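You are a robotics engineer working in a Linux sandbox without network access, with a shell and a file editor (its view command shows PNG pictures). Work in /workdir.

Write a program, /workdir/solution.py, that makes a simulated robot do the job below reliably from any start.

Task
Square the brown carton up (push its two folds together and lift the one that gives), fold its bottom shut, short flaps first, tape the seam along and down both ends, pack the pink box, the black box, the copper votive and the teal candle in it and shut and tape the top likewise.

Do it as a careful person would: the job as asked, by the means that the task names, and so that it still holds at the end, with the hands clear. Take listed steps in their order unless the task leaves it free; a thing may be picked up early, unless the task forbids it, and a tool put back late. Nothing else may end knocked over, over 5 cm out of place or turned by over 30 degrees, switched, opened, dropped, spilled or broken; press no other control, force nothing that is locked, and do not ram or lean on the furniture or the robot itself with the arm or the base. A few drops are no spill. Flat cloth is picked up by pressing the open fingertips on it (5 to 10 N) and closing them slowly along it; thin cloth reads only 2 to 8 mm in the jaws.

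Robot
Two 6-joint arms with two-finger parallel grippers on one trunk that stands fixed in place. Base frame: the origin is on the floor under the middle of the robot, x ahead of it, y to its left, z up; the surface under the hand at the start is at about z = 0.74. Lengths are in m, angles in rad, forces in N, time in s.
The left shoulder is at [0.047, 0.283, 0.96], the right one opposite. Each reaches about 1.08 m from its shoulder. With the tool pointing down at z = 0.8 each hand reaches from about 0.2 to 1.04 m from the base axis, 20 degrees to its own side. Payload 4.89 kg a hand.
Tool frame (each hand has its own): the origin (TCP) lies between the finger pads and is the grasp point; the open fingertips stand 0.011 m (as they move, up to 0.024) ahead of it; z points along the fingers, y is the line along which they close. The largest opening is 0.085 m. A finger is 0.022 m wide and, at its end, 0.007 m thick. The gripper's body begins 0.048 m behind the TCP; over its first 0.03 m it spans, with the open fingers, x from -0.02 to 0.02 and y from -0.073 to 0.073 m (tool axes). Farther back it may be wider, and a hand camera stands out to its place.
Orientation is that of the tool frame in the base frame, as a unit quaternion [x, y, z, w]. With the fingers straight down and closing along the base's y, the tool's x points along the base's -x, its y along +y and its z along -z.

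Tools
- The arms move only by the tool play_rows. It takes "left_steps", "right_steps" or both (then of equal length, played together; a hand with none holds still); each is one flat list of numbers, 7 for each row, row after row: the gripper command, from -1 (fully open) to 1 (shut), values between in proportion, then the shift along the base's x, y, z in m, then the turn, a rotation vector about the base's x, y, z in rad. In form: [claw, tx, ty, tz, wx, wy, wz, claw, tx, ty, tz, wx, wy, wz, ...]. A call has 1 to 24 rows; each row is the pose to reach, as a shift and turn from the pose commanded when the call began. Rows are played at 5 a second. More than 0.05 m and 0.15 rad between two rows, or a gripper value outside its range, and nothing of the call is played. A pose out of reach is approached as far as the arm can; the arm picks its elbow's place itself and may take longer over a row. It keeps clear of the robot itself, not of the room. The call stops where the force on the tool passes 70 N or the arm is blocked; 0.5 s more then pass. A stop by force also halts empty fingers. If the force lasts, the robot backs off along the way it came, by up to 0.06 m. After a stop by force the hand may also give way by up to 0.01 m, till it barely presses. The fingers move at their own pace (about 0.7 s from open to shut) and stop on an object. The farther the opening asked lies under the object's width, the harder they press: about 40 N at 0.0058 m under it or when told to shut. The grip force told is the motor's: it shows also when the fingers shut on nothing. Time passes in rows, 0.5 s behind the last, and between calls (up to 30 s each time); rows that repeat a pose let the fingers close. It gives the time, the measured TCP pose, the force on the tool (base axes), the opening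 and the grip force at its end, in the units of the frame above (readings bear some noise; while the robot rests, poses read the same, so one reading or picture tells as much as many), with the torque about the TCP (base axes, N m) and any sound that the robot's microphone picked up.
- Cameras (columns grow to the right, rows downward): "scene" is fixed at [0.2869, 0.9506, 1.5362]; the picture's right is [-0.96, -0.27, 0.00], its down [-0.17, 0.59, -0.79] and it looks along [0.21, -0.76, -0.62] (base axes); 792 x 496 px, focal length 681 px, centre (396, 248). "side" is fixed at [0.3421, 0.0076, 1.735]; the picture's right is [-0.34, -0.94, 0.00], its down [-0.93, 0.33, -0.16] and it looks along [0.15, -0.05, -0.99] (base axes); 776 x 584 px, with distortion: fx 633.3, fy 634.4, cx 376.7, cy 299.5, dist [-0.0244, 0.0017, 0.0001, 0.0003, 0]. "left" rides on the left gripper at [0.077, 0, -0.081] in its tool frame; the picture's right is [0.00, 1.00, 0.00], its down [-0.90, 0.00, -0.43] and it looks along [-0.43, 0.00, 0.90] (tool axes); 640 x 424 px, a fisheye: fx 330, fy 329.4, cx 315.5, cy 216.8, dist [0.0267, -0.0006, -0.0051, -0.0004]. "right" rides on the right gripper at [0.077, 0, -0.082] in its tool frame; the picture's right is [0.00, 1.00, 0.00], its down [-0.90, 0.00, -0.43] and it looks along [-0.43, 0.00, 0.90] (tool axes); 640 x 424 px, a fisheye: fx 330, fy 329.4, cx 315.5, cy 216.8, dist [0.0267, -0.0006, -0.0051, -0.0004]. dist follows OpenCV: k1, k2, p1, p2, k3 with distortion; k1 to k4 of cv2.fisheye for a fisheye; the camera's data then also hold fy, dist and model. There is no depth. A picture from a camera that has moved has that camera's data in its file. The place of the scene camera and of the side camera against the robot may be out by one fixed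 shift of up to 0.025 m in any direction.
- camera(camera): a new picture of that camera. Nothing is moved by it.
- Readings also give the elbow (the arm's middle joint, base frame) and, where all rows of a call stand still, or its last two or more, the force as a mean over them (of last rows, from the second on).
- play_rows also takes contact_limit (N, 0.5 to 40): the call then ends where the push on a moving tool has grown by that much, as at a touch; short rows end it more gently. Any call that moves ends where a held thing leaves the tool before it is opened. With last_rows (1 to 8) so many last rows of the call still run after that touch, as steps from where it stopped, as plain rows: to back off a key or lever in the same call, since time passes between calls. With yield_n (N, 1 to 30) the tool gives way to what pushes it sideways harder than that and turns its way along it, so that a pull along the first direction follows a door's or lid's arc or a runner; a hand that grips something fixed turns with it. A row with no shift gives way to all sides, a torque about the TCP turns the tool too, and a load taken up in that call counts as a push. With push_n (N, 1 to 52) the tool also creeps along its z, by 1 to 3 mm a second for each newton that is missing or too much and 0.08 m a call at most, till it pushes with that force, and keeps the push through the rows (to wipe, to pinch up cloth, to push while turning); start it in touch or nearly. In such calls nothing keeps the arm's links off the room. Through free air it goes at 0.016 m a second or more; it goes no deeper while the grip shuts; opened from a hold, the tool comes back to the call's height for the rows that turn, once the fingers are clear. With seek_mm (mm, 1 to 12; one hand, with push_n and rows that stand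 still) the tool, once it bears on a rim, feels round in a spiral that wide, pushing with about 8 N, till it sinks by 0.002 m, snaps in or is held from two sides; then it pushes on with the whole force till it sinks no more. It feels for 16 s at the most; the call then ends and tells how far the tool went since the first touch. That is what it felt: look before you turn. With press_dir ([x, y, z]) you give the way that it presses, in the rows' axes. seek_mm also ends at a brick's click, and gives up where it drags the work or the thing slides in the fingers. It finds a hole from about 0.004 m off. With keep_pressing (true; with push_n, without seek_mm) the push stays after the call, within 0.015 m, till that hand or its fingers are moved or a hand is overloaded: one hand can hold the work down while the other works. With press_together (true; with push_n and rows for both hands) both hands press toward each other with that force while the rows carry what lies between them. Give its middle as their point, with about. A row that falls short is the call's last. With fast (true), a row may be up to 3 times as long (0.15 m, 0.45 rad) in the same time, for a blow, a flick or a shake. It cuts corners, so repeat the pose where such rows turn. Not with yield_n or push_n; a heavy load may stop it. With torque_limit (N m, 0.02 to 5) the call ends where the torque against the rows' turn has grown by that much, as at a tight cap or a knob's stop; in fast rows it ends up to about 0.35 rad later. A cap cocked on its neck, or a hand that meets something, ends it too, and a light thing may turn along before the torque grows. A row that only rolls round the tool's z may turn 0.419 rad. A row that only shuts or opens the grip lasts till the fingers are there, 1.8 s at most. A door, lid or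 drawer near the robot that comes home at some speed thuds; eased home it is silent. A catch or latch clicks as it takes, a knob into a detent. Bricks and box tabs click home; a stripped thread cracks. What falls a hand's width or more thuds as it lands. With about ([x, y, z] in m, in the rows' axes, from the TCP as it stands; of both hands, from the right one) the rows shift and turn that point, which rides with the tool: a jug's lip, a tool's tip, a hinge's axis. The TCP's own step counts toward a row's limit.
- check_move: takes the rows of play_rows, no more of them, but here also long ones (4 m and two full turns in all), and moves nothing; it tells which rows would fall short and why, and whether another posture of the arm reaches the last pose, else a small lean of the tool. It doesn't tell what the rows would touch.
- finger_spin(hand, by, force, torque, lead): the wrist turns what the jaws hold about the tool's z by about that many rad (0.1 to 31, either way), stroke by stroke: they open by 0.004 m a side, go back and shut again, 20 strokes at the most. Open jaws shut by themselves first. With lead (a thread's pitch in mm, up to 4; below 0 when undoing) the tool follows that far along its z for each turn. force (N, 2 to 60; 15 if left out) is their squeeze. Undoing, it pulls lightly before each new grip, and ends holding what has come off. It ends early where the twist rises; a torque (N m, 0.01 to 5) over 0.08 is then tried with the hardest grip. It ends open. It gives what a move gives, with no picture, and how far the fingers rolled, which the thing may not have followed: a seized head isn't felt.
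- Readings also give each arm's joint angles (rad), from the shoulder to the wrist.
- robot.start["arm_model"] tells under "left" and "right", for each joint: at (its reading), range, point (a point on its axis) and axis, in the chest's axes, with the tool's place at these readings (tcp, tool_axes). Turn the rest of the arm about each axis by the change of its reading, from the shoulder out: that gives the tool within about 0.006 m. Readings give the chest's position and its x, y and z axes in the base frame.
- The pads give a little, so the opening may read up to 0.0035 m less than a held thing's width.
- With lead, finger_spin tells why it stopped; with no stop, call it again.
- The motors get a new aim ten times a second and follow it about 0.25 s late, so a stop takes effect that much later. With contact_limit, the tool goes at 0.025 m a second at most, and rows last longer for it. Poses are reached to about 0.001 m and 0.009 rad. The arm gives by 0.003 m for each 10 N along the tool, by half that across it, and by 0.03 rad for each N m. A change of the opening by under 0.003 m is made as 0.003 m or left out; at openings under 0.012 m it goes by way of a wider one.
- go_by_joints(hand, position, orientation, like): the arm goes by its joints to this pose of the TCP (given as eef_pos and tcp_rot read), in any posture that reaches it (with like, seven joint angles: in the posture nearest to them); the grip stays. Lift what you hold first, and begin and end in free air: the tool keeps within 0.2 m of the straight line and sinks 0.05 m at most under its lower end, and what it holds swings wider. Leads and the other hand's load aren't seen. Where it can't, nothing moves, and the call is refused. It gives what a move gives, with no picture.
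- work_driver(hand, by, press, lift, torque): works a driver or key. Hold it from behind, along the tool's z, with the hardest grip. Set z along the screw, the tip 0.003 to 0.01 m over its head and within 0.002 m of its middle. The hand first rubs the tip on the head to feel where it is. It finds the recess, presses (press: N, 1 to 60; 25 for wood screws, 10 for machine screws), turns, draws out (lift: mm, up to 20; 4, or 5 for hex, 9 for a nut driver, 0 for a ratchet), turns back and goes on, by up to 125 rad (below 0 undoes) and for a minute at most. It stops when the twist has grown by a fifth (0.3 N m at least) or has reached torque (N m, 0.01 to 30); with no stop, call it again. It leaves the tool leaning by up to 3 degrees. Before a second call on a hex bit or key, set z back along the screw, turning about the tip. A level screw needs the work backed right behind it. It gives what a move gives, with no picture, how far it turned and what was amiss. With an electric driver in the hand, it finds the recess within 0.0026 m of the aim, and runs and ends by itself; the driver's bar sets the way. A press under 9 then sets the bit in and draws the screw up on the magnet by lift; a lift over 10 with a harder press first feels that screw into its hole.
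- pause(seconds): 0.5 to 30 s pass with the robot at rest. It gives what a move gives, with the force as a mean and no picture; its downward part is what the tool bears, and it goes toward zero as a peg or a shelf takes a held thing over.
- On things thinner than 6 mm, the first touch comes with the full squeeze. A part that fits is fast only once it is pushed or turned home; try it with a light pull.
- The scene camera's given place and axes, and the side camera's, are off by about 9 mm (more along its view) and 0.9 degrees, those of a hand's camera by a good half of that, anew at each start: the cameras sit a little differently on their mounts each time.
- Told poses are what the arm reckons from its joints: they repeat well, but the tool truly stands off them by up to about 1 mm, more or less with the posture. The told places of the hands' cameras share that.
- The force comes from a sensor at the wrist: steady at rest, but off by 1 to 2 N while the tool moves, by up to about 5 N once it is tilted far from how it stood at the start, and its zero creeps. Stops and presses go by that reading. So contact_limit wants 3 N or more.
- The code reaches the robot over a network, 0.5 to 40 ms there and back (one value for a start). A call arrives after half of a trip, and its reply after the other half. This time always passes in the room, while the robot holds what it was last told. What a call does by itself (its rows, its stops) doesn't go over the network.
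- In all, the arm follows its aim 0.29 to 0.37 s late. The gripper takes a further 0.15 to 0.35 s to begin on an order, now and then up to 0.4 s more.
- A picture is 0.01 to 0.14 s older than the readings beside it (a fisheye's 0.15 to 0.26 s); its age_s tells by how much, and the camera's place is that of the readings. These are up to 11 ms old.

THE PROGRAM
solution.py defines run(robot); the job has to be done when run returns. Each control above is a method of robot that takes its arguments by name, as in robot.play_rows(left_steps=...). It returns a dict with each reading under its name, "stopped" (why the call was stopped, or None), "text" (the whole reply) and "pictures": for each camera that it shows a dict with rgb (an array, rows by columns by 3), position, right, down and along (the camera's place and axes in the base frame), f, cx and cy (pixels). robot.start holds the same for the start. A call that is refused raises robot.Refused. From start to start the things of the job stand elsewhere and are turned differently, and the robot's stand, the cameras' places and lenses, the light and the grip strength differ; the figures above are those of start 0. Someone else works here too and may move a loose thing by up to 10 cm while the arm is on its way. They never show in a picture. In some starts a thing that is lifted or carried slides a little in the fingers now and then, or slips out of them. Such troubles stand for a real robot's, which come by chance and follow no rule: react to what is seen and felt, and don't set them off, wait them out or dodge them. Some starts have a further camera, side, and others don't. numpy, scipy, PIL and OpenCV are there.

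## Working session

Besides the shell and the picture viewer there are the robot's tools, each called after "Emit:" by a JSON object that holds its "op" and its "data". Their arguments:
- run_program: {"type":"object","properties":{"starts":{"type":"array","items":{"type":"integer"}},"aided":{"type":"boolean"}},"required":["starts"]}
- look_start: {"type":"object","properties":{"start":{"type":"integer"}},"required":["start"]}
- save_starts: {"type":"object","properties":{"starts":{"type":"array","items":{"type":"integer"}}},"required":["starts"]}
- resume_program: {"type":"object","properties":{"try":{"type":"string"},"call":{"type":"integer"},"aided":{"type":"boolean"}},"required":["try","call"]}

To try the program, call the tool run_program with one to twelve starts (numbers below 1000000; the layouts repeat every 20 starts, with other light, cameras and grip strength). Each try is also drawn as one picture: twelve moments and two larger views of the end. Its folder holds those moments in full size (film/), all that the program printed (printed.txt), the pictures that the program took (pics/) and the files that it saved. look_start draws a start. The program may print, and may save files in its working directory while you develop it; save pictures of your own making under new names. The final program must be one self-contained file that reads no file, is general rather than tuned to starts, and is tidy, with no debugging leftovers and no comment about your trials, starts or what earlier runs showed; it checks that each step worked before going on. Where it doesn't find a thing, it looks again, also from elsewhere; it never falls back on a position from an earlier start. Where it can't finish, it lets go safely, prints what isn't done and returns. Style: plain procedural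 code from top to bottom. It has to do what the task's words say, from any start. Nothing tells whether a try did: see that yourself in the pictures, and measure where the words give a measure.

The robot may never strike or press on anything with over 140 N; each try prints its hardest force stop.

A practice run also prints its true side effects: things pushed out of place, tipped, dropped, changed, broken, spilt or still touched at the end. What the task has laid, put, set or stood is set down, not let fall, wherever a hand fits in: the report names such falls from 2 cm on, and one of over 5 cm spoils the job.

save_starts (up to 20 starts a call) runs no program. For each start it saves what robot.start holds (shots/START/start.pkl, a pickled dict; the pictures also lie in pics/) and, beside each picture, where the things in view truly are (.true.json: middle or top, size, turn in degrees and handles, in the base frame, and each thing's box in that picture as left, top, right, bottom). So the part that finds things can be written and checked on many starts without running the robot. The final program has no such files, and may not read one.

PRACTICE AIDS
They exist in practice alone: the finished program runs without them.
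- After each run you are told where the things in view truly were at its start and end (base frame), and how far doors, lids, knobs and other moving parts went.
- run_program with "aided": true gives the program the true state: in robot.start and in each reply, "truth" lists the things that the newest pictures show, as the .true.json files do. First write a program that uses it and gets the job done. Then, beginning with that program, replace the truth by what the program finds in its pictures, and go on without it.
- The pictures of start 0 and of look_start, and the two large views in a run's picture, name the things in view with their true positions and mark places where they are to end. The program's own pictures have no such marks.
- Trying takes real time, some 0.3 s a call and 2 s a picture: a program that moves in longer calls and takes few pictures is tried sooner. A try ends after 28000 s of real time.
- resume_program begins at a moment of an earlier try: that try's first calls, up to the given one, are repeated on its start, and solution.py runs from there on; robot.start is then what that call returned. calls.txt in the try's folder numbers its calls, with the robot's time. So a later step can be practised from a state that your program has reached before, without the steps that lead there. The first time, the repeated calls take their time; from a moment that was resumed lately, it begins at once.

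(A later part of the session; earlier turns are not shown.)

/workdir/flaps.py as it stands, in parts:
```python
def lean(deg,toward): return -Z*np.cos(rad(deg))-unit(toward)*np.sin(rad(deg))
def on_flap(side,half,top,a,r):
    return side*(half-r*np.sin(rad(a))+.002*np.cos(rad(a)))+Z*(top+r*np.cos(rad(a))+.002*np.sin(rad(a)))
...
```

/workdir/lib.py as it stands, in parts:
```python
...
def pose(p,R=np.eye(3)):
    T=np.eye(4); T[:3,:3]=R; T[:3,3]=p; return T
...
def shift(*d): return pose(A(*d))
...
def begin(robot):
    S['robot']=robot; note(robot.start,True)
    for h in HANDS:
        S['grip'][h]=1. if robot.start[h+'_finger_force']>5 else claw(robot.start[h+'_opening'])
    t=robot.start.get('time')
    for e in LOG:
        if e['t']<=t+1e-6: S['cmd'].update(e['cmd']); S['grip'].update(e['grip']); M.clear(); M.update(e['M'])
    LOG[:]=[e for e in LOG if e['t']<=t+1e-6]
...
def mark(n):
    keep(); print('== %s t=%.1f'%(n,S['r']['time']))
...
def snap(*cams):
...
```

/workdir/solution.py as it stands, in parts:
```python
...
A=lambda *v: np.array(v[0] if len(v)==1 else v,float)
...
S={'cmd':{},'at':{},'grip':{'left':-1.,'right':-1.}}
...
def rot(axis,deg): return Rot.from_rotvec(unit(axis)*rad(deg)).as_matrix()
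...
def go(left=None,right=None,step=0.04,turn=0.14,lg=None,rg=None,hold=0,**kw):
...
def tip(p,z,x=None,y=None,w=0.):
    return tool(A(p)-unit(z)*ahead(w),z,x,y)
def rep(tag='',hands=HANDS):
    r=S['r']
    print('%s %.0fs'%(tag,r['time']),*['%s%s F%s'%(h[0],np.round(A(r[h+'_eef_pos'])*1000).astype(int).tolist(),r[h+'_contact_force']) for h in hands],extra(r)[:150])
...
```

```bash
cd /workdir && ls && cat lib.py && cat mk && cat flaps.py && cat e1.py
```

```text
__pycache__
cam.py
e1.py
flaps.py
kin.py
lib.py
mk
mont.py
off.py
pics
runs
shots
solution.py
start0
summ.py
t1.py
v
import numpy as np, cv2, pickle, os
from scipy.spatial.transform import Rotation as Rot
A=lambda *v: np.array(v[0] if len(v)==1 else v,float)
X,Y,Z=np.eye(3)
rad=np.radians
HANDS=('left','right')
LOG=[]
M={}
S={'cmd':{},'at':{},'grip':{'left':-1.,'right':-1.}}
def unit(v): return A(v)/np.linalg.norm(v)
def pose(p,R=np.eye(3)):
    T=np.eye(4); T[:3,:3]=R; T[:3,3]=p; return T
def rot(axis,deg): return Rot.from_rotvec(unit(axis)*rad(deg)).as_matrix()
def tool(p,z,x=None,y=None):
    z=unit(z)
    if x is None: x=np.cross(y,z)
    x=unit(A(x)-z*(A(x)@z))
    return pose(p,np.c_[x,np.cross(z,x),z])
def shift(*d): return pose(A(*d))
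def about(p,axis,deg):
    R=rot(axis,deg); return pose(A(p)-R@A(p),R)
inv=np.linalg.inv
def claw(w): return float(np.clip(1-2*w/0.085,-1,1))
def ahead(w): return np.sqrt(.057**2-(w/2-.005)**2)-.0325
def note(r,sync=False):
    if 'left_eef_pos' in r:
        S['r']=r
        for h in HANDS:
            S['at'][h]=pose(r[h+'_eef_pos'],Rot.from_quat(r[h+'_tcp_rot']).as_matrix())
            if sync is True or (sync and h in sync): S['cmd'][h]=S['at'][h].copy()
    return r
def begin(robot):
    S['robot']=robot; note(robot.start,True)
    for h in HANDS:
        S['grip'][h]=1. if robot.start[h+'_finger_force']>5 else claw(robot.start[h+'_opening'])
    t=robot.start.get('time')
    for e in LOG:
        if e['t']<=t+1e-6: S['cmd'].update(e['cmd']); S['grip'].update(e['grip']); M.clear(); M.update(e['M'])
    LOG[:]=[e for e in LOG if e['t']<=t+1e-6]
def keep():
    import copy
    LOG.append(copy.deepcopy({'t':S['r']['time'],'cmd':S['cmd'],'grip':S['grip'],'M':M})); pickle.dump(LOG,open('state.pkl','wb'))
def mark(n):
    keep(); print('== %s t=%.1f'%(n,S['r']['time']))
def delta(T0,T1): return T1[:3,3]-T0[:3,3],Rot.from_matrix(T1[:3,:3]@T0[:3,:3].T).as_rotvec()
def blend(T0,T1,s):
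    d,w=delta(T0,T1); return pose(T0[:3,3]+s*d,Rot.from_rotvec(s*w).as_matrix()@T0[:3,:3])
def go(left=None,right=None,step=0.04,turn=0.14,lg=None,rg=None,hold=0,**kw):
    paths={h:([p] if isinstance(p,np.ndarray) else list(p)) for h,p in(('left',left),('right',right)) if p is not None}
    for h,g in(('left',lg),('right',rg)):
        if g is not None:
            S['grip'][h]=claw(g); paths.setdefault(h,[S['cmd'][h]])
    m=max(map(len,paths.values()))
    paths={h:[S['cmd'][h]]+p+[p[-1]]*(m-len(p)) for h,p in paths.items()}
    rows={h:[] for h in paths}
    for i in range(m):
        n=max(1,max(int(np.ceil(max(np.linalg.norm(d)/step,np.linalg.norm(w)/turn)-1e-6)) for d,w in(delta(p[i],p[i+1]) for p in paths.values())))
        for h,p in paths.items(): rows[h]+=[blend(p[i],p[i+1],(k+1)/n) for k in range(n)]
    for h in rows: rows[h]+=[rows[h][-1]]*hold
    a=0; N=len(rows[h])
    while a<N:
        per=-(-(N-a)//-(-(N-a)//24))
        args={h+'_steps':[float(v) for T in rows[h][a:a+per] for v in(S['grip'][h],*np.concatenate(delta(S['cmd'][h],T)))] for h in rows}
        r=S['robot'].play_rows(**args,**kw)
        for h in rows: S['cmd'][h]=rows[h][a:a+per][-1]
        note(r,list(rows) if r['stopped'] or 'push_n' in kw or 'yield_n' in kw else False)
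        keep()
        if r['stopped']:
            print('  stopped:',r['stopped'][:75])
            if 'held thing' in r['stopped'] and not M.get('holding'):
                k=a+int(r['stopped'].split()[3])-1
                if k>=N-1 or True:
                    return go(**{h:rows[h][k:] for h in rows},step=max(step,.02)*1.2,turn=.149,**kw) if step<.041 else go(**{h:rows[h][k:] for h in rows},step=.049,turn=.149,**kw)
            break
        for h in rows:
            d,w=delta(S['cmd'][h],S['at'][h])
            if np.linalg.norm(d)>.016 or np.linalg.norm(w)>.08: print('  short',h,d.round(3),w.round(2),extra(r))
        a+=per
    return r
def snap(*cams):
    T={}
    for c in cams or ('scene',):
        r=S['robot'].camera(camera=c)
        T.update({t['name'].replace('brown carton ',''):t for t in r.get('truth',{'things':[]})['things']} if isinstance(r.get('truth'),dict) else {t['name'].replace('brown carton ',''):t for t in r.get('truth',[])})
    S['T']=T
    c=T.get('brown carton',{})
    print('   truth',c.get('centre'),c.get('yaw'),c.get('tilt'),' '.join('%s=%d'%(''.join(w[0] for w in n.split()),t['now']) for n,t in sorted(T.items()) if 'now' in t and 'lamp' not in n))
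    return T
def look(cam,target,up):
    al=unit(A(target)-A(cam)); dn=-A(up); dn=unit(dn-al*(dn@al))
    R=np.c_[np.cross(dn,al),dn,al]@np.c_[[0,1,0],[-0.9024,0,-0.4309],[-0.4309,0,0.9024]].T
    return pose(A(cam)-R@A(0.077,0,-0.081),Rot.from_matrix(R).as_matrix())
def tip(p,z,x=None,y=None,w=0.):
    return tool(A(p)-unit(z)*ahead(w),z,x,y)
def rep(tag='',hands=HANDS):
    r=S['r']
    print('%s %.0fs'%(tag,r['time']),*['%s%s F%s'%(h[0],np.round(A(r[h+'_eef_pos'])*1000).astype(int).tolist(),r[h+'_contact_force']) for h in hands],extra(r)[:150])
def extra(r):
    return ' | '.join(l for l in r['text'].split('\n') if not l.startswith(('left_','right_','time','chest','left joints','right joints','stopped in')))
#!/usr/bin/env python3
import sys,pickle,glob,re,subprocess,base64,zlib
a=sys.argv[1:]; files=[x for x in a if x.endswith('.py')]; rest=[x for x in a if not x.endswith('.py')]
s=open('lib.py').read()+''.join(open(f).read() for f in files)
if rest:
    d=glob.glob('runs/%03d_*'%int(rest[0]))[0]; t=float(rest[1]) if len(rest)>1 else 1e9
    L=[e for e in pickle.load(open(d+'/state.pkl','rb')) if e['t']<=t+.051][-1:]
    c=[l.split() for l in open(d+'/calls.txt')]; c=[x for x in c if float(x[1])<=L[0]['t']+.051 and x[3]!='camera'][-1]
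    print('resume',d[5:],'call',c)
    s=s.replace('LOG=[]','import base64,zlib\nLOG=pickle.loads(zlib.decompress(base64.b64decode(%r)))'%base64.b64encode(zlib.compress(pickle.dumps(L))))
open('solution.py','w').write(s); compile(s,'solution.py','exec'); subprocess.run('date')
def lean(deg,toward): return -Z*np.cos(rad(deg))-unit(toward)*np.sin(rad(deg))
def on_flap(side,half,top,a,r):
    return side*(half-r*np.sin(rad(a))+.002*np.cos(rad(a)))+Z*(top+r*np.cos(rad(a))+.002*np.sin(rad(a)))
def flap_poses(C,H):
    def Ls(a,r): return C@tip(on_flap(X,.107,H-.004,a,r)+.004*X+.004*Z,lean(35,X),x=Y)
    def Rs(a,r): return C@tip(on_flap(-X,.107,H-.004,a,r)+.0425*X-.005*Y,lean(0,-Y),x=Y*-1,w=.085)
    def Ll(a,r): return C@tip(on_flap(Y,.082,H,a,r)+.004*Y+.004*Z-.0*X,lean(35,Y),x=-X)
    def Rl(a,r): return C@tip(on_flap(-Y,.082,H,a,r)+.03*Y+.055*X,lean(10,X),x=X,w=.06)
    return Ls,Rs,Ll,Rl
def run(robot):
    begin(robot)
    c=A(.549,.023,.824)
    z=A(1,0,-1)
    G={h:tool(c+[-.112,s*.107,0],z,x=[-1,0,-1]) for h,s in(('left',1),('right',-1))}
    go(right=shift(0,-.02,0)@S['cmd']['right']); go(right=shift(0,0,.08)@S['cmd']['right'])
    back=shift(0,0,-.07)
    go(shift(0,0,.1)@G['left']@back,shift(0,0,.1)@G['right']@back,lg=.03,rg=.03)
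    go(G['left']@back,G['right']@back); snap('left','right','side'); mark('before')
    go(G['left'],G['right'],step=.02); rep('at')
    go(lg=0,rg=0,hold=2); rep('shut'); print(S['r']['left_opening'],S['r']['right_opening']); M['holding']=1
    up=shift(0,0,.1)
    go(up@G['left'],up@G['right'],hold=4); rep('lifted'); snap('scene')
    Ws=[shift(-.03*k,.06*k,.1)@about(c,Z,-60*k)@about(c,Y,90*k) for k in np.linspace(0,1,16)[1:]]
    go([W@G['left'] for W in Ws],[W@G['right'] for W in Ws],hold=4); rep('turned'); snap('scene')
    W=shift(0,0,-.1+.049)@Ws[-1]
    go(W@G['left'],W@G['right'],step=.02,hold=3); rep('down'); snap('scene'); mark('down')
    M['holding']=0
    go(lg=.03,rg=.03,hold=2); go(S['cmd']['left']@back,S['cmd']['right']@back); snap('scene','side','left','right'); print(S['T'])
```

```bash
cd /workdir && cat kin.py && cat off.py && cat cam.py && ls runs && ls runs/011_start0 runs/011_start0/pics
```

```text
def arm_setup(start):
    for h in HANDS:
        m=start['arm_model'][h]; k=[0,1,3,4,5,6]; o=A(start['chest position'])
        S['arm',h]=dict(at=A(m['at'])[k],lim=A(m['range'])[k],pt=A(m['point'])[k]+o,ax=A([unit(m['axis'][i]) for i in k]),T=pose(A(m['tcp'])+o,Rot.from_matrix(A(m['tool_axes']).T).as_matrix()))
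def joints(h): return A(S['r'][h+'_joint angles'])[[0,1,3,4,5,6]]
def fk(h,q):
    m=S['arm',h]; R=np.eye(3); t=np.zeros(3); P=np.empty((6,3)); W=np.empty((6,3))
    for i in range(6):
        P[i]=R@m['pt'][i]+t; W[i]=R@m['ax'][i]
        Q=cv2.Rodrigues(W[i]*(q[i]-m['at'][i]))[0]; R=Q@R; t=Q@(t-P[i])+P[i]
    return pose(t,R)@m['T'],P,W
def ik(h,T,q):
    q=q.copy()
    for _ in range(25):
        F,P,W=fk(h,q); e=np.r_[T[:3,3]-F[:3,3],cv2.Rodrigues(T[:3,:3]@F[:3,:3].T)[0].ravel()*.3]
        if e@e<1e-8: return q
        J=np.r_[np.cross(W,F[:3,3]-P).T,W.T*.3]
        d=J.T@np.linalg.solve(J@J.T+1e-5*np.eye(6),e); q+=d/max(1,np.abs(d).max()/.4)
    return None
def balls(h,q):
    F,P,W=fk(h,q); p=F[:3,3]; x,y,z=F[:3,:3].T; c=p-.242*z
    side=unit(P[4]-P[3]); up=P[2]+side*.131
    segs=[(P[1],up,.06),(up,P[2],.06),(P[2],P[3],.045),(P[3]-side*.03,P[4],.045),(P[4]-unit(c-P[4])*.03,c,.045),(c-.03*z,p-.1*z,.045),(p-.065*z-.045*y,p-.065*z+.045*y,.022),(p-.095*z+.08*x,p-.095*z+.05*x,.024)]
    return np.vstack([np.c_[np.linspace(a,b,n),np.full(n,r),np.full(n,i)] for i,(a,b,r) in enumerate(segs) for n in [int(np.linalg.norm(b-a)/r*1.5)+2]])
def gap(a,b):
    d=np.linalg.norm(a[:,None,:3]-b[None,:,:3],axis=2)-a[:,None,3]-b[None,:,3]; i,j=np.unravel_index(d.argmin(),d.shape)
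    return d[i,j],int(a[i,4]),int(b[j,4])
def follow(h,path,q):
    T0=fk(h,q)[0]; Q=[]
    for T in path:
        d,w=delta(T0,T); n=int(max(np.linalg.norm(d)/.06,np.linalg.norm(w)/.25))+1
        for k in range(n):
            q=ik(h,blend(T0,T,(k+1)/n),q)
            if q is None: return None
        Q.append(q); T0=T
    return Q
def judge(h,q):
    b=balls(h,q); lim=S['arm',h]['lim']
    return 'q%s lim%d low%.3f self%.3f'%(np.degrees(q).round().astype(int).tolist(),np.degrees(np.minimum(q-lim[:,0],lim[:,1]-q).min()),(b[:,2]-b[:,3])[b[:,4]>=2].min()-.74,min(gap(b[b[:,4]==0],b[b[:,4]>=3])[0],gap(b[b[:,4]==2],b[b[:,4]>=5])[0]))
exec(open('lib.py').read()); exec(open('kin.py').read())
def start(s):
    st=pickle.load(open(f'shots/{s}/start.pkl','rb')); arm_setup(st); note(st,True); return st
def show(tag,L=None,R=None,Q=None):
    Q=Q or {h:joints(h) for h in HANDS}; o=tag
    for h,T in(('left',L),('right',R)):
        if T is None: continue
        q=follow(h,[T],Q[h])
        if q is None: o+='\n   %s FAIL'%h; continue
        Q[h]=q[-1]; o+='\n   %s %s'%(h,judge(h,Q[h]))
    print(o,' gap %.3f %d %d'%gap(balls('left',Q['left']),balls('right',Q['right']))); return Q
import numpy as np, json, cv2
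A=np.array
def load(f):
    c=json.load(open(f.replace('.png','.json'))); c={k:(A(v) if isinstance(v,list) else v) for k,v in c.items()}
    c['rgb']=cv2.imread(f)[:,:,::-1].copy(); return c
def project(c,P):
    P=np.asarray(P,float)-c['position']
    x,y,z=P@c['right'],P@c['down'],P@c['along']
    k=c.get('dist')
    if c.get('model')=='fisheye':
        r=np.hypot(x,y)+1e-12; t=np.arctan2(r,z); t2=t*t
        s=t*(1+t2*(k[0]+t2*(k[1]+t2*(k[2]+t2*k[3]))))/r
        a,b=x*s,y*s
    else:
        a,b=x/z,y/z
        if k is not None:
            r2=a*a+b*b; s=1+r2*(k[0]+r2*(k[1]+r2*k[4]))
            a,b=a*s+2*k[2]*a*b+k[3]*(r2+2*a*a),b*s+k[2]*(r2+2*b*b)+2*k[3]*a*b
    return np.stack([c['cx']+c['f']*a,c['cy']+c.get('fy',c['f'])*b],-1)
def rays(c,uv):
    uv=np.asarray(uv,float); a=(uv[...,0]-c['cx'])/c['f']; b=(uv[...,1]-c['cy'])/c.get('fy',c['f'])
    k=c.get('dist')
    if c.get('model')=='fisheye':
        d=np.hypot(a,b)+1e-12; t=d.copy()
        for _ in range(8):
            t2=t*t; t=d/(1+t2*(k[0]+t2*(k[1]+t2*(k[2]+t2*k[3]))))
        x,y,z=a/d*np.sin(t),b/d*np.sin(t),np.cos(t)
    else:
        x,y=a,b
        if k is not None:
            for _ in range(8):
                r2=x*x+y*y; s=1+r2*(k[0]+r2*(k[1]+r2*k[4])); x,y=a/s,b/s
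        z=np.ones_like(x)
    v=x[...,None]*c['right']+y[...,None]*c['down']+z[...,None]*c['along']
    return v/np.linalg.norm(v,axis=-1,keepdims=True)
def ortho(c,o,ex,ey,xr,yr,res):
    xs=np.arange(*xr,res); ys=np.arange(*yr,res)[::-1]
    P=A(o)+xs[None,:,None]*A(ex)+ys[:,None,None]*A(ey)
    uv=project(c,P).astype(np.float32)
    return cv2.remap(c['rgb'],uv[...,0],uv[...,1],cv2.INTER_CUBIC)
def grid(im,xr,yr,res,step=0.01):
    im=im.copy()
    for x in np.arange(np.ceil(xr[0]/step)*step,xr[1],step):
        u=int(round((x-xr[0])/res)); o=im.copy(); cv2.line(o,(u,0),(u,im.shape[0]),(0,255,255),1); im=cv2.addWeighted(im,.75,o,.25,0)
        if round(x/step)%2==0: cv2.putText(im,'%d'%round(x*1000),(u+2,12),0,.4,(255,255,0),1)
    for y in np.arange(np.ceil(yr[0]/step)*step,yr[1],step):
        v=im.shape[0]-1-int(round((y-yr[0])/res)); o=im.copy(); cv2.line(o,(0,v),(im.shape[1],v),(0,255,255),1); im=cv2.addWeighted(im,.75,o,.25,0)
        if round(y/step)%2==0: cv2.putText(im,'%d'%round(y*1000),(2,v-2),0,.4,(255,255,0),1)
    return im
002_start0
003_start0
004_start0
005_start0
006_start0
007_start0
008_start0
009_start0
010_start0
011_start0
runs/011_start0:
calls.txt
film
film.png
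pics
printed.txt
solution.py
state.pkl

runs/011_start0/pics:
044_left.json
044_left.png
045_right.json
045_right.png
046_side.json
046_side.png
051_scene.json
051_scene.png
053_scene.json
053_scene.png
055_scene.json
055_scene.png
058_scene.json
058_scene.png
059_side.json
059_side.png
060_left.json
060_left.png
061_right.json
061_right.png
```

View /workdir/runs/011_start0/pics/058_scene.png

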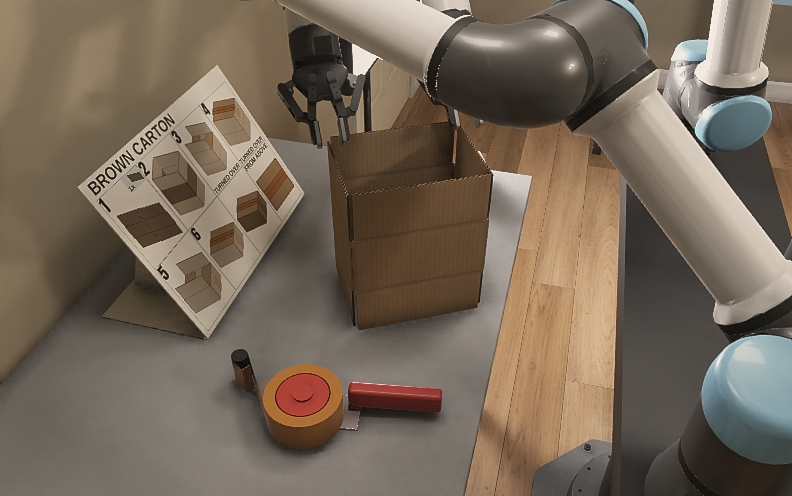

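View /workdir/start0/pics/000_side.png

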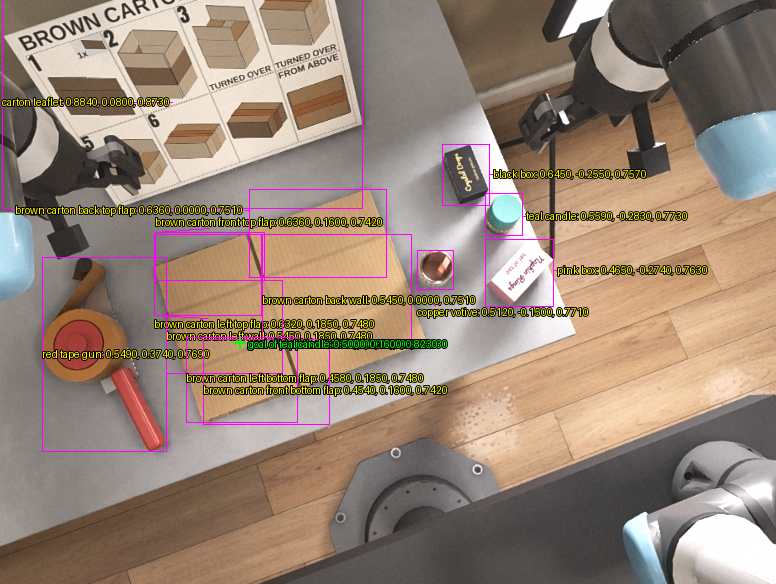

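```bash
cd /workdir && cat runs/011_start0/printed.txt | tail -5 | cut -c1-5000; cat runs/011_start0/calls.txt | tail -20
```

```text
down 59s l[610, 135, 990] F[-5.0, -1.5, 17.5] r[425, 29, 987] F[-4.4, -2.6, 6.3] 
   truth [0.475, 0.152, 0.872] -150.0 90 bbf=0 btf=1 bw=89 fbf=0 lbf=0 ltf=0 lw=90 rbf=0 rtf=0 rw=90
== down t=59.1
   truth [0.478, 0.152, 0.871] -150.0 90 bbf=0 btf=1 bw=90 fbf=0 ftf=0 lbf=0 ltf=0 lw=89 rbf=0 rtf=0 rw=89
{'brown carton': {'name': 'brown carton', 'centre': [0.478, 0.152, 0.871], 'size': [0.21, 0.101, 0.004], 'yaw': -150.0, 'tilt': 90, 'foot_top_z': [0.821, 0.922]}, 'pink box': {'name': 'pink box', 'centre': [0.465, -0.274, 0.763], 'size': [0.09, 0.048, 0.046], 'yaw': 117.0, 'tilt': 0, 'foot_top_z': [0.74, 0.786]}, 'inside': {'name': 'brown carton inside', 'top': [0.519, 0.081, 0.916], 'size': [0.198, 0.148], 'yaw': -150.0}, 'black box': {'name': 'black box', 'centre': [0.645, -0.255, 0.757], 'size': [0.08, 0.045, 0.034], 'yaw': 0.0, 'tilt': 0, 'foot_top_z': [0.74, 0.774]}, 'copper votive': {'name': 'copper votive', 'centre': [0.512, -0.15, 0.771], 'size': [0.05, 0.05, 0.062], 'yaw': 135.0, 'tilt': 0, 'foot_top_z': [0.74, 0.802]}, 'teal candle': {'name': 'teal candle', 'centre': [0.559, -0.283, 0.773], 'size': [0.048, 0.048, 0.066], 'yaw': 24.0, 'tilt': 0, 'foot_top_z': [0.74, 0.806]}, 'right bottom flap': {'name': 'brown carton right bottom flap', 'centre': [0.426, 0.027, 0.959], 'handles': [[0.414, 0.049, 0.991]], 'moves': 'turns', 'axis': [-0.5, 0.87, 0.0], 'pivot': [0.426, 0.027, 0.918], 'now': 0.1, 'shut_open': [90.0, 0.0]}, 'left bottom flap': {'name': 'brown carton left bottom flap', 'centre': [0.611, 0.135, 0.959], 'handles': [[0.624, 0.113, 0.991]], 'moves': 'turns', 'axis': [0.5, -0.87, 0.0], 'pivot': [0.611, 0.135, 0.918], 'now':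 -0.2, 'shut_open': [90.0, 0.0]}, 'back bottom flap': {'name': 'brown carton back bottom flap', 'centre': [0.559, 0.01, 0.963], 'handles': [[0.53, -0.007, 0.995]], 'moves': 'turns', 'axis': [-0.86, -0.51, 0.0], 'pivot': [0.559, 0.01, 0.922], 'now': 0.0, 'shut_open': [90.0, 0.0]}, 'left wall': {'name': 'brown carton left wall', 'centre': [0.611, 0.135, 0.871], 'moves': 'turns', 'axis': [0.0, 0.0, 1.0], 'pivot': [0.649, 0.065, 0.871], 'now': 89.4, 'shut_open': [90.0, 0.0]}, 'right wall': {'name': 'brown carton right wall', 'centre': [0.426, 0.026, 0.871], 'moves': 'turns', 'axis': [0.0, 0.0, 1.0], 'pivot': [0.388, 0.097, 0.871], 'now': 89.4, 'shut_open': [90.0, 0.0]}, 'front bottom flap': {'name': 'brown carton front bottom flap', 'centre': [0.478, 0.152, 0.963], 'handles': [[0.507, 0.169, 0.995]], 'moves': 'turns', 'axis': [0.86, 0.51, 0.0], 'pivot': [0.478, 0.152, 0.922], 'now': 0.2, 'shut_open': [90.0, 0.0]}, 'back wall': {'name': 'brown carton back wall', 'centre': [0.559, 0.01, 0.871], 'moves': 'turns', 'axis': [0.0, 0.0, 1.0], 'pivot': [0.468, -0.042, 0.871], 'now': 90.6, 'shut_open': [90.0, 0.0]}, 'left top flap': {'name': 'brown carton left top flap', 'centre': [0.611, 0.135, 0.784], 'handles': [[0.611, 0.135, 0.752]], 'moves': 'turns', 'axis': [-0.5, 0.87, 0.0], 'pivot': [0.611, 0.135, 0.825], 'now': -0.0, 'shut_open': [90.0, 0.0]}, 'right top flap': {'name': 'brown carton right top flap', 'centre': [0.426, 0.027, 0.784], 'handles': [[0.426, 0.027, 0.752]], 'moves': 'turns', 'axis': [0.5, -0.87, 0.0], 'pivot': [0.426, 0.027, 0.825], 'now': -0.0, 'shut_open': [90.0, 0.0]}, 'back top flap': {'name': 'brown carton back top flap', 'centre': [0.559, 0.01, 0.78], 'handles': [[0.559, 0.011, 0.748]], 'moves': 'turns', 'axis': [0.86, 0.51, 0.0], 'pivot': [0.559, 0.01, 0.821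], 'now': 1.1, 'shut_open': [90.0, 0.0]}, 'front top flap': {'name': 'brown carton front top flap', 'centre': [0.478, 0.152, 0.78], 'handles': [[0.477, 0.152, 0.748]], 'moves': 'turns', 'axis': [-0.86, -0.51, 0.0], 'pivot': [0.478, 0.152, 0.821], 'now': -0.4, 'shut_open': [90.0, 0.0]}}
33 42.5 s play_rows
34 45.7 s play_rows
35 47.0 s play_rows
36 47.1 s camera
37 47.1 s camera
38 47.1 s camera
39 48.6 s play_rows
40 50.5 s play_rows
41 52.6 s play_rows
42 52.6 s camera
43 57.1 s play_rows
44 57.2 s camera
45 59.1 s play_rows
46 59.1 s camera
47 62.0 s play_rows
48 63.1 s play_rows
49 63.1 s camera
50 63.1 s camera
51 63.2 s camera
52 63.2 s camera
```

```bash
cd /workdir && cat > e1.py <<'E'
def run(robot):
    begin(robot)
    C=pose([.5185,.081,.74],rot(Z,30.3)); H=.182
    def Ls(a,r): return C@tip(on_flap(X,.107,H-.004,a,r)+.004*X+.004*Z,lean(25,X),x=Y)
    def Rs(a,r): return C@tip(on_flap(-X,.107,H-.004,a,r)-.004*X+.004*Z,lean(25,-X),x=Y)
    go(shift(0,0,.03)@S['cmd']['left'],shift(0,0,.03)@S['cmd']['right'])
    o=lambda s,d: shift(C[:3,:3]@A(s*d,0,0))
    go(shift(0,0,.09)@o(1,.02)@Ls(0,.065),shift(0,0,.09)@o(-1,.02)@Rs(0,.065),lg=0,rg=0)
    go(o(1,.02)@Ls(0,.065),o(-1,.02)@Rs(0,.065),hold=2); rep('0'); snap('scene'); mark('ready')
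    for a0,a1,r in((0,15,.065),(15,30,.065),(30,60,.055),(60,90,.04)):
        As=np.linspace(a0,a1,4)
        go([Ls(a,r) for a in As],[Rs(a,r) for a in As],hold=3); rep('a%d'%a1); snap('scene')
    go(shift(0,0,.09)@S['cmd']['left'],shift(0,0,.09)@S['cmd']['right'],hold=2); rep('free'); snap('scene')
    robot.pause(seconds=10); snap('scene')
    go(Ls(90,.04),Rs(90,.04)); 
    for a1 in (110,130,150):
        As=np.linspace(90,a1,4)
        go([Ls(a,.04) for a in As],[Rs(a,.04) for a in As],hold=3); rep('a%d'%a1); snap('scene')
        go([Ls(90,.04),shift(0,0,.09)@Ls(90,.04)],[Rs(90,.04),shift(0,0,.09)@Rs(90,.04)],hold=2); rep('free'); snap('scene')
        go(Ls(90,.04),Rs(90,.04))
E
./mk flaps.py e1.py 11
```

```text
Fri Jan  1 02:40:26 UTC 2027
resume 011_start0 call ['48', '63.1', 's', 'play_rows']
```

Emit:
{"op": "resume_program", "data": {"try": "011_start0", "call": 48, "aided": true}}

```text
start 0: the program ran to its end; ended at 106 s after 32 calls; force stops 0; side effects: carton left bottom is still touched; carton right bottom is still touched; picture: runs/012_start0/film.png
truly, at the start (base frame, m): brown carton middle [0.545, 0.16, 0.742], turned -90.0 degrees; pink box middle [0.465, -0.274, 0.763], turned 117.0 degrees; brown carton inside top [0.5, 0.16, 0.823], turned -90.0 degrees; black box middle [0.645, -0.255, 0.757], turned 0.0 degrees; copper votive middle [0.512, -0.15, 0.771], turned 135.0 degrees; teal candle middle [0.559, -0.283, 0.773], turned 24.0 degrees; brown carton left top flap middle [0.632, 0.185, 0.748], turned to 0.0 degrees (shut 90.0, open 0.0); brown carton front top flap middle [0.636, 0.16, 0.742], turned to 0.0 degrees (shut 90.0, open 0.0); brown carton left wall middle [0.545, 0.185, 0.748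], turned to 2.0 degrees (shut 90.0, open 0.0); red tape gun middle [0.549, 0.374, 0.769], turned 10.0 degrees; carton leaflet middle [0.884, 0.08, 0.873], turned -90.0 degrees; brown carton left bottom flap middle [0.458, 0.185, 0.748], turned to 0.0 degrees (shut 90.0, open 0.0); brown carton back top flap middle [0.636, 0.0, 0.751], turned to 0.0 degrees (shut 90.0, open 0.0); brown carton front bottom flap middle [0.454, 0.16, 0.742], turned to 0.0 degrees (shut 90.0, open 0.0); brown carton back wall middle [0.545, 0.0, 0.751], turned to 178.0 degrees (shut 90.0, open 0.0); brown carton right top flap middle [0.632, -0.025, 0.745], turned to -0.0 degrees (shut 90.0, open 0.0)
truly, at the end (base frame, m): brown carton middle [0.477, 0.153, 0.871], turned -149.0 degrees; pink box middle [0.465, -0.274, 0.763], turned 117.0 degrees; brown carton inside top [0.519, 0.082, 0.916], turned -149.0 degrees; black box middle [0.645, -0.255, 0.757], turned 0.0 degrees; copper votive middle [0.512, -0.15, 0.771], turned 135.0 degrees; teal candle middle [0.559, -0.283, 0.773], turned 24.0 degrees; brown carton right bottom flap middle [0.461, 0.047, 0.922], turned to 84.5 degrees (shut 90.0, open 0.0); brown carton left bottom flap middle [0.574, 0.116, 0.92], turned to 87.2 degrees (shut 90.0, open 0.0); brown carton left wall middle [0.61, 0.136, 0.871], turned to 88.8 degrees (shut 90.0, open 0.0); brown carton right wall middle [0.426, 0.027, 0.871], turned to 88.8 degrees (shut 90.0, open 0.0); brown carton back bottom flap middle [0.558, 0.01, 0.963], turned to 0.0 degrees (shut 90.0, open 0.0); brown carton front bottom flap middle [0.477, 0.152, 0.963], turned to 0.2 degrees (shut 90.0, open 0.0); brown carton back wall middle [0.558, 0.01, 0.871], turned to 91.2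 degrees (shut 90.0, open 0.0); brown carton left top flap middle [0.61, 0.136, 0.784], turned to -0.0 degrees (shut 90.0, open 0.0); brown carton right top flap middle [0.426, 0.027, 0.784], turned to -0.0 degrees (shut 90.0, open 0.0); brown carton back top flap middle [0.558, 0.011, 0.78], turned to 1.0 degrees (shut 90.0, open 0.0)
truly, parts that move: brown carton left top flap turns from 90 (shut) to 0 (open) degrees: 0 at the start, 0 to 0 on the way, -0 at the end; brown carton front top flap turns from 90 (shut) to 0 (open) degrees: 0 at the start, -0.4 to 0 on the way, -0 at the end; brown carton left wall turns from 90 (shut) to 0 (open) degrees: 2 at the start, 2 to 91.5 on the way, 88.8 at the end; brown carton left bottom flap turns from 90 (shut) to 0 (open) degrees: 0 at the start, -0.2 to 155.1 on the way, 87.2 at the end; brown carton back top flap turns from 90 (shut) to 0 (open) degrees: 0 at the start, 0 to 1.2 on the way, 1 at the end; brown carton front bottom flap turns from 90 (shut) to 0 (open) degrees: 0 at the start, 0 to 0.2 on the way, 0.2 at the end; brown carton back wall turns from 90 (shut) to 0 (open) degrees: 178 at the start, 88.5 to 178 on the way, 91.2 at the end; brown carton right top flap turns from 90 (shut) to 0 (open) degrees: -0 at the start, -0 to -0 on the way, -0 at the end
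0 68s l[641, 152, 1008] F[0.0, 0.2, -0.3] r[395, 9, 1009] F[2.0, -0.3, 1.3] 
   truth [0.478, 0.152, 0.871] -150.0 90 bbf=0 bw=90 fbf=0 ftf=0 lbf=0 ltf=0 lw=89 rbf=0 rtf=0 rw=89
== ready t=67.7
a15 70s l[610, 134, 1006] F[3.3, 1.5, -1.0] r[426, 27, 1007] F[-1.9, -2.8, 0.5] 
   truth [0.478, 0.152, 0.872] -150.0 90 bbf=0 bw=90 fbf=0 ftf=0 lbf=14 ltf=0 lw=89 rbf=14 rtf=0 rw=89
a30 72s l[597, 127, 1001] F[3.0, 2.3, 0.2] r[440, 35, 1001] F[-2.0, -3.4, 2.0] 
   truth [0.477, 0.151, 0.871] -150.0 90 bbf=0 btf=1 bw=90 fbf=0 lbf=25 ltf=0 lw=89 rbf=27 rtf=0 rw=89
a60 74s l[582, 118, 974] F[1.3, 0.6, 3.0] r[454, 44, 976] F[0.1, -1.3, 5.4] 
   truth [0.476, 0.152, 0.871] -150.0 90 bbf=0 bw=90 fbf=0 ftf=0 lbf=53 ltf=0 lw=89 rbf=53 rtf=0 rw=89
a90 76s l[587, 121, 948] F[-2.0, -1.7, 6.5] r[449, 40, 949] F[3.0, 1.1, 7.6] 
   truth [0.476, 0.152, 0.871] -150.0 90 bbf=0 btf=0 bw=90 fbf=0 lbf=80 ltf=0 lw=89 rbf=79 rtf=0 rw=89
free 78s l[587, 121, 1035] F[-0.2, -0.3, -0.7] r[448, 40, 1036] F[2.0, -0.2, 0.5] 
   truth [0.477, 0.152, 0.871] -149.0 90 bbf=0 btf=0 bw=90 fbf=0 lbf=40 ltf=0 lw=89 rbf=39 rtf=0 rw=89
   truth [0.477, 0.152, 0.871] -149.0 90 bbf=0 btf=0 bw=90 fbf=0 lbf=40 ltf=0 lw=89 rbf=39 rtf=0 rw=89
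a110 92s l[588, 121, 932] F[-3.8, -2.6, 5.4] r[448, 40, 934] F[4.4, 2.2, 6.4] 
   truth [0.476, 0.152, 0.871] -149.0 90 bbf=0 btf=0 bw=90 fbf=0 lbf=109 ltf=0 lw=89 rbf=105 rtf=0 rw=89
free 94s l[587, 121, 1035] F[0.2, -0.2, -0.5] r[448, 40, 1036] F[1.5, -0.5, 0.0] 
   truth [0.477, 0.152, 0.871] -149.0 90 bbf=0 btf=0 bw=90 fbf=0 lbf=56 ltf=0 lw=89 rbf=54 rtf=0 rw=89
a130 97s l[594, 124, 922] F[-3.3, -1.6, 8.9] r[443, 37, 924] F[6.2, 0.8, 9.0] 
   truth [0.477, 0.152, 0.871] -149.0 90 bbf=0 btf=0 bw=90 fbf=0 lbf=142 ltf=0 lw=89 rbf=135 rtf=0 rw=89
free 99s l[587, 121, 1035] F[0.0, 0.0, -0.8] r[448, 40, 1036] F[1.9, -0.7, 0.6] 
   truth [0.476, 0.152, 0.871] -149.0 90 bbf=0 btf=0 bw=90 fbf=0 lbf=74 ltf=0 lw=89 rbf=71 rtf=0 rw=89
a150 102s l[597, 125, 919] F[-23.8, -13.3, 27.6] r[439, 34, 920] F[23.2, 11.8, 17.6] 
   truth [0.477, 0.151, 0.871] -149.0 90 bbf=0 btf=1 bw=90 fbf=0 lbf=155 ltf=0 lw=89 rbf=153 rtf=0 rw=89
free 105s l[588, 121, 1035] F[-0.3, -0.1, -1.0] r[448, 40, 1036] F[1.2, -0.5, 0.4] 
   truth [0.477, 0.153, 0.871] -149.0 90 bbf=0 btf=1 bw=91 fbf=0 lbf=85 ltf=0 lw=88 rbf=84 rtf=0 rw=88
```

```bash
cd /workdir && cat > e1.py <<'E'
def run(robot):
    begin(robot)
    C=pose([.5185,.081,.74],rot(Z,30.3)); H=.182
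    def Ll(a,r): return C@tip(on_flap(Y,.082,H,a,r)+.004*Y+.004*Z,lean(25,Y),y=X)
    def Rl(a,r): return C@tip(on_flap(-Y,.082,H,a,r)-.004*Y+.004*Z,lean(25,-Y),y=-X)
    o=lambda s,d: shift(C[:3,:3]@A(0,s*d,0))
    print(S['cmd']['left'][:3,0],Ll(0,.06)[:3,0],S['cmd']['right'][:3,0],Rl(0,.06)[:3,0])
    def Ll(a,r): return C@tip(on_flap(Y,.082,H,a,r)+.008*Y+.004*Z,lean(25,Y),x=Y)
    def Rl(a,r): return C@tip(on_flap(-Y,.082,H,a,r)-.008*Y+.004*Z,lean(25,-Y),x=Y)
    go(shift(0,0,.03)@o(1,.05)@S['cmd']['left'],shift(0,0,.03)@o(-1,.05)@S['cmd']['right'])
    go(shift(0,0,.07)@o(1,.03)@Ll(0,.065),shift(0,0,.07)@o(-1,.03)@Rl(0,.065),lg=0,rg=0)
    go(o(1,.02)@Ll(0,.065),o(-1,.02)@Rl(0,.065),hold=2); rep('0'); snap('scene'); mark('ready')
    for a0,a1,r in((0,8,.065),(8,16,.065),(16,24,.065),(24,35,.065),(35,50,.06),(50,70,.05),(70,90,.04)):
        As=np.linspace(a0,a1,3)
        r=go([Ll(a,r) for a in As],[Rl(a,r) for a in As],hold=3); rep('a%d'%a1); snap('scene')
        if r['stopped'] or np.linalg.norm(r['left_contact_force'])>30: break
    go(shift(0,0,.09)@o(1,.03)@S['cmd']['left'],shift(0,0,.09)@o(-1,.03)@S['cmd']['right'],hold=2); rep('free'); snap('scene','side')
E
./mk flaps.py e1.py 12 78.3; cat runs/012_start0/calls.txt | sed -n 1,30p | tr '\n' ';'
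```

```text
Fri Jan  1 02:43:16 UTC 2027
resume 012_start0 call ['61', '77.9', 's', 'play_rows']
1 3.1 s play_rows;2 4.8 s play_rows;3 5.9 s play_rows;4 7.3 s play_rows;5 8.2 s play_rows;6 8.2 s camera;7 9.9 s play_rows;8 11.0 s play_rows;9 12.7 s play_rows;10 14.8 s play_rows;11 14.8 s camera;12 17.1 s play_rows;13 17.1 s camera;14 19.2 s play_rows;15 19.2 s camera;16 21.9 s play_rows;17 22.0 s camera;18 25.5 s play_rows;19 25.6 s camera;20 25.6 s camera;21 27.0 s play_rows;22 29.0 s play_rows;23 29.1 s camera;24 31.6 s play_rows;25 31.6 s camera;26 34.9 s play_rows;27 34.9 s camera;28 35.0 s camera;29 36.4 s play_rows;30 36.4 s camera;
```

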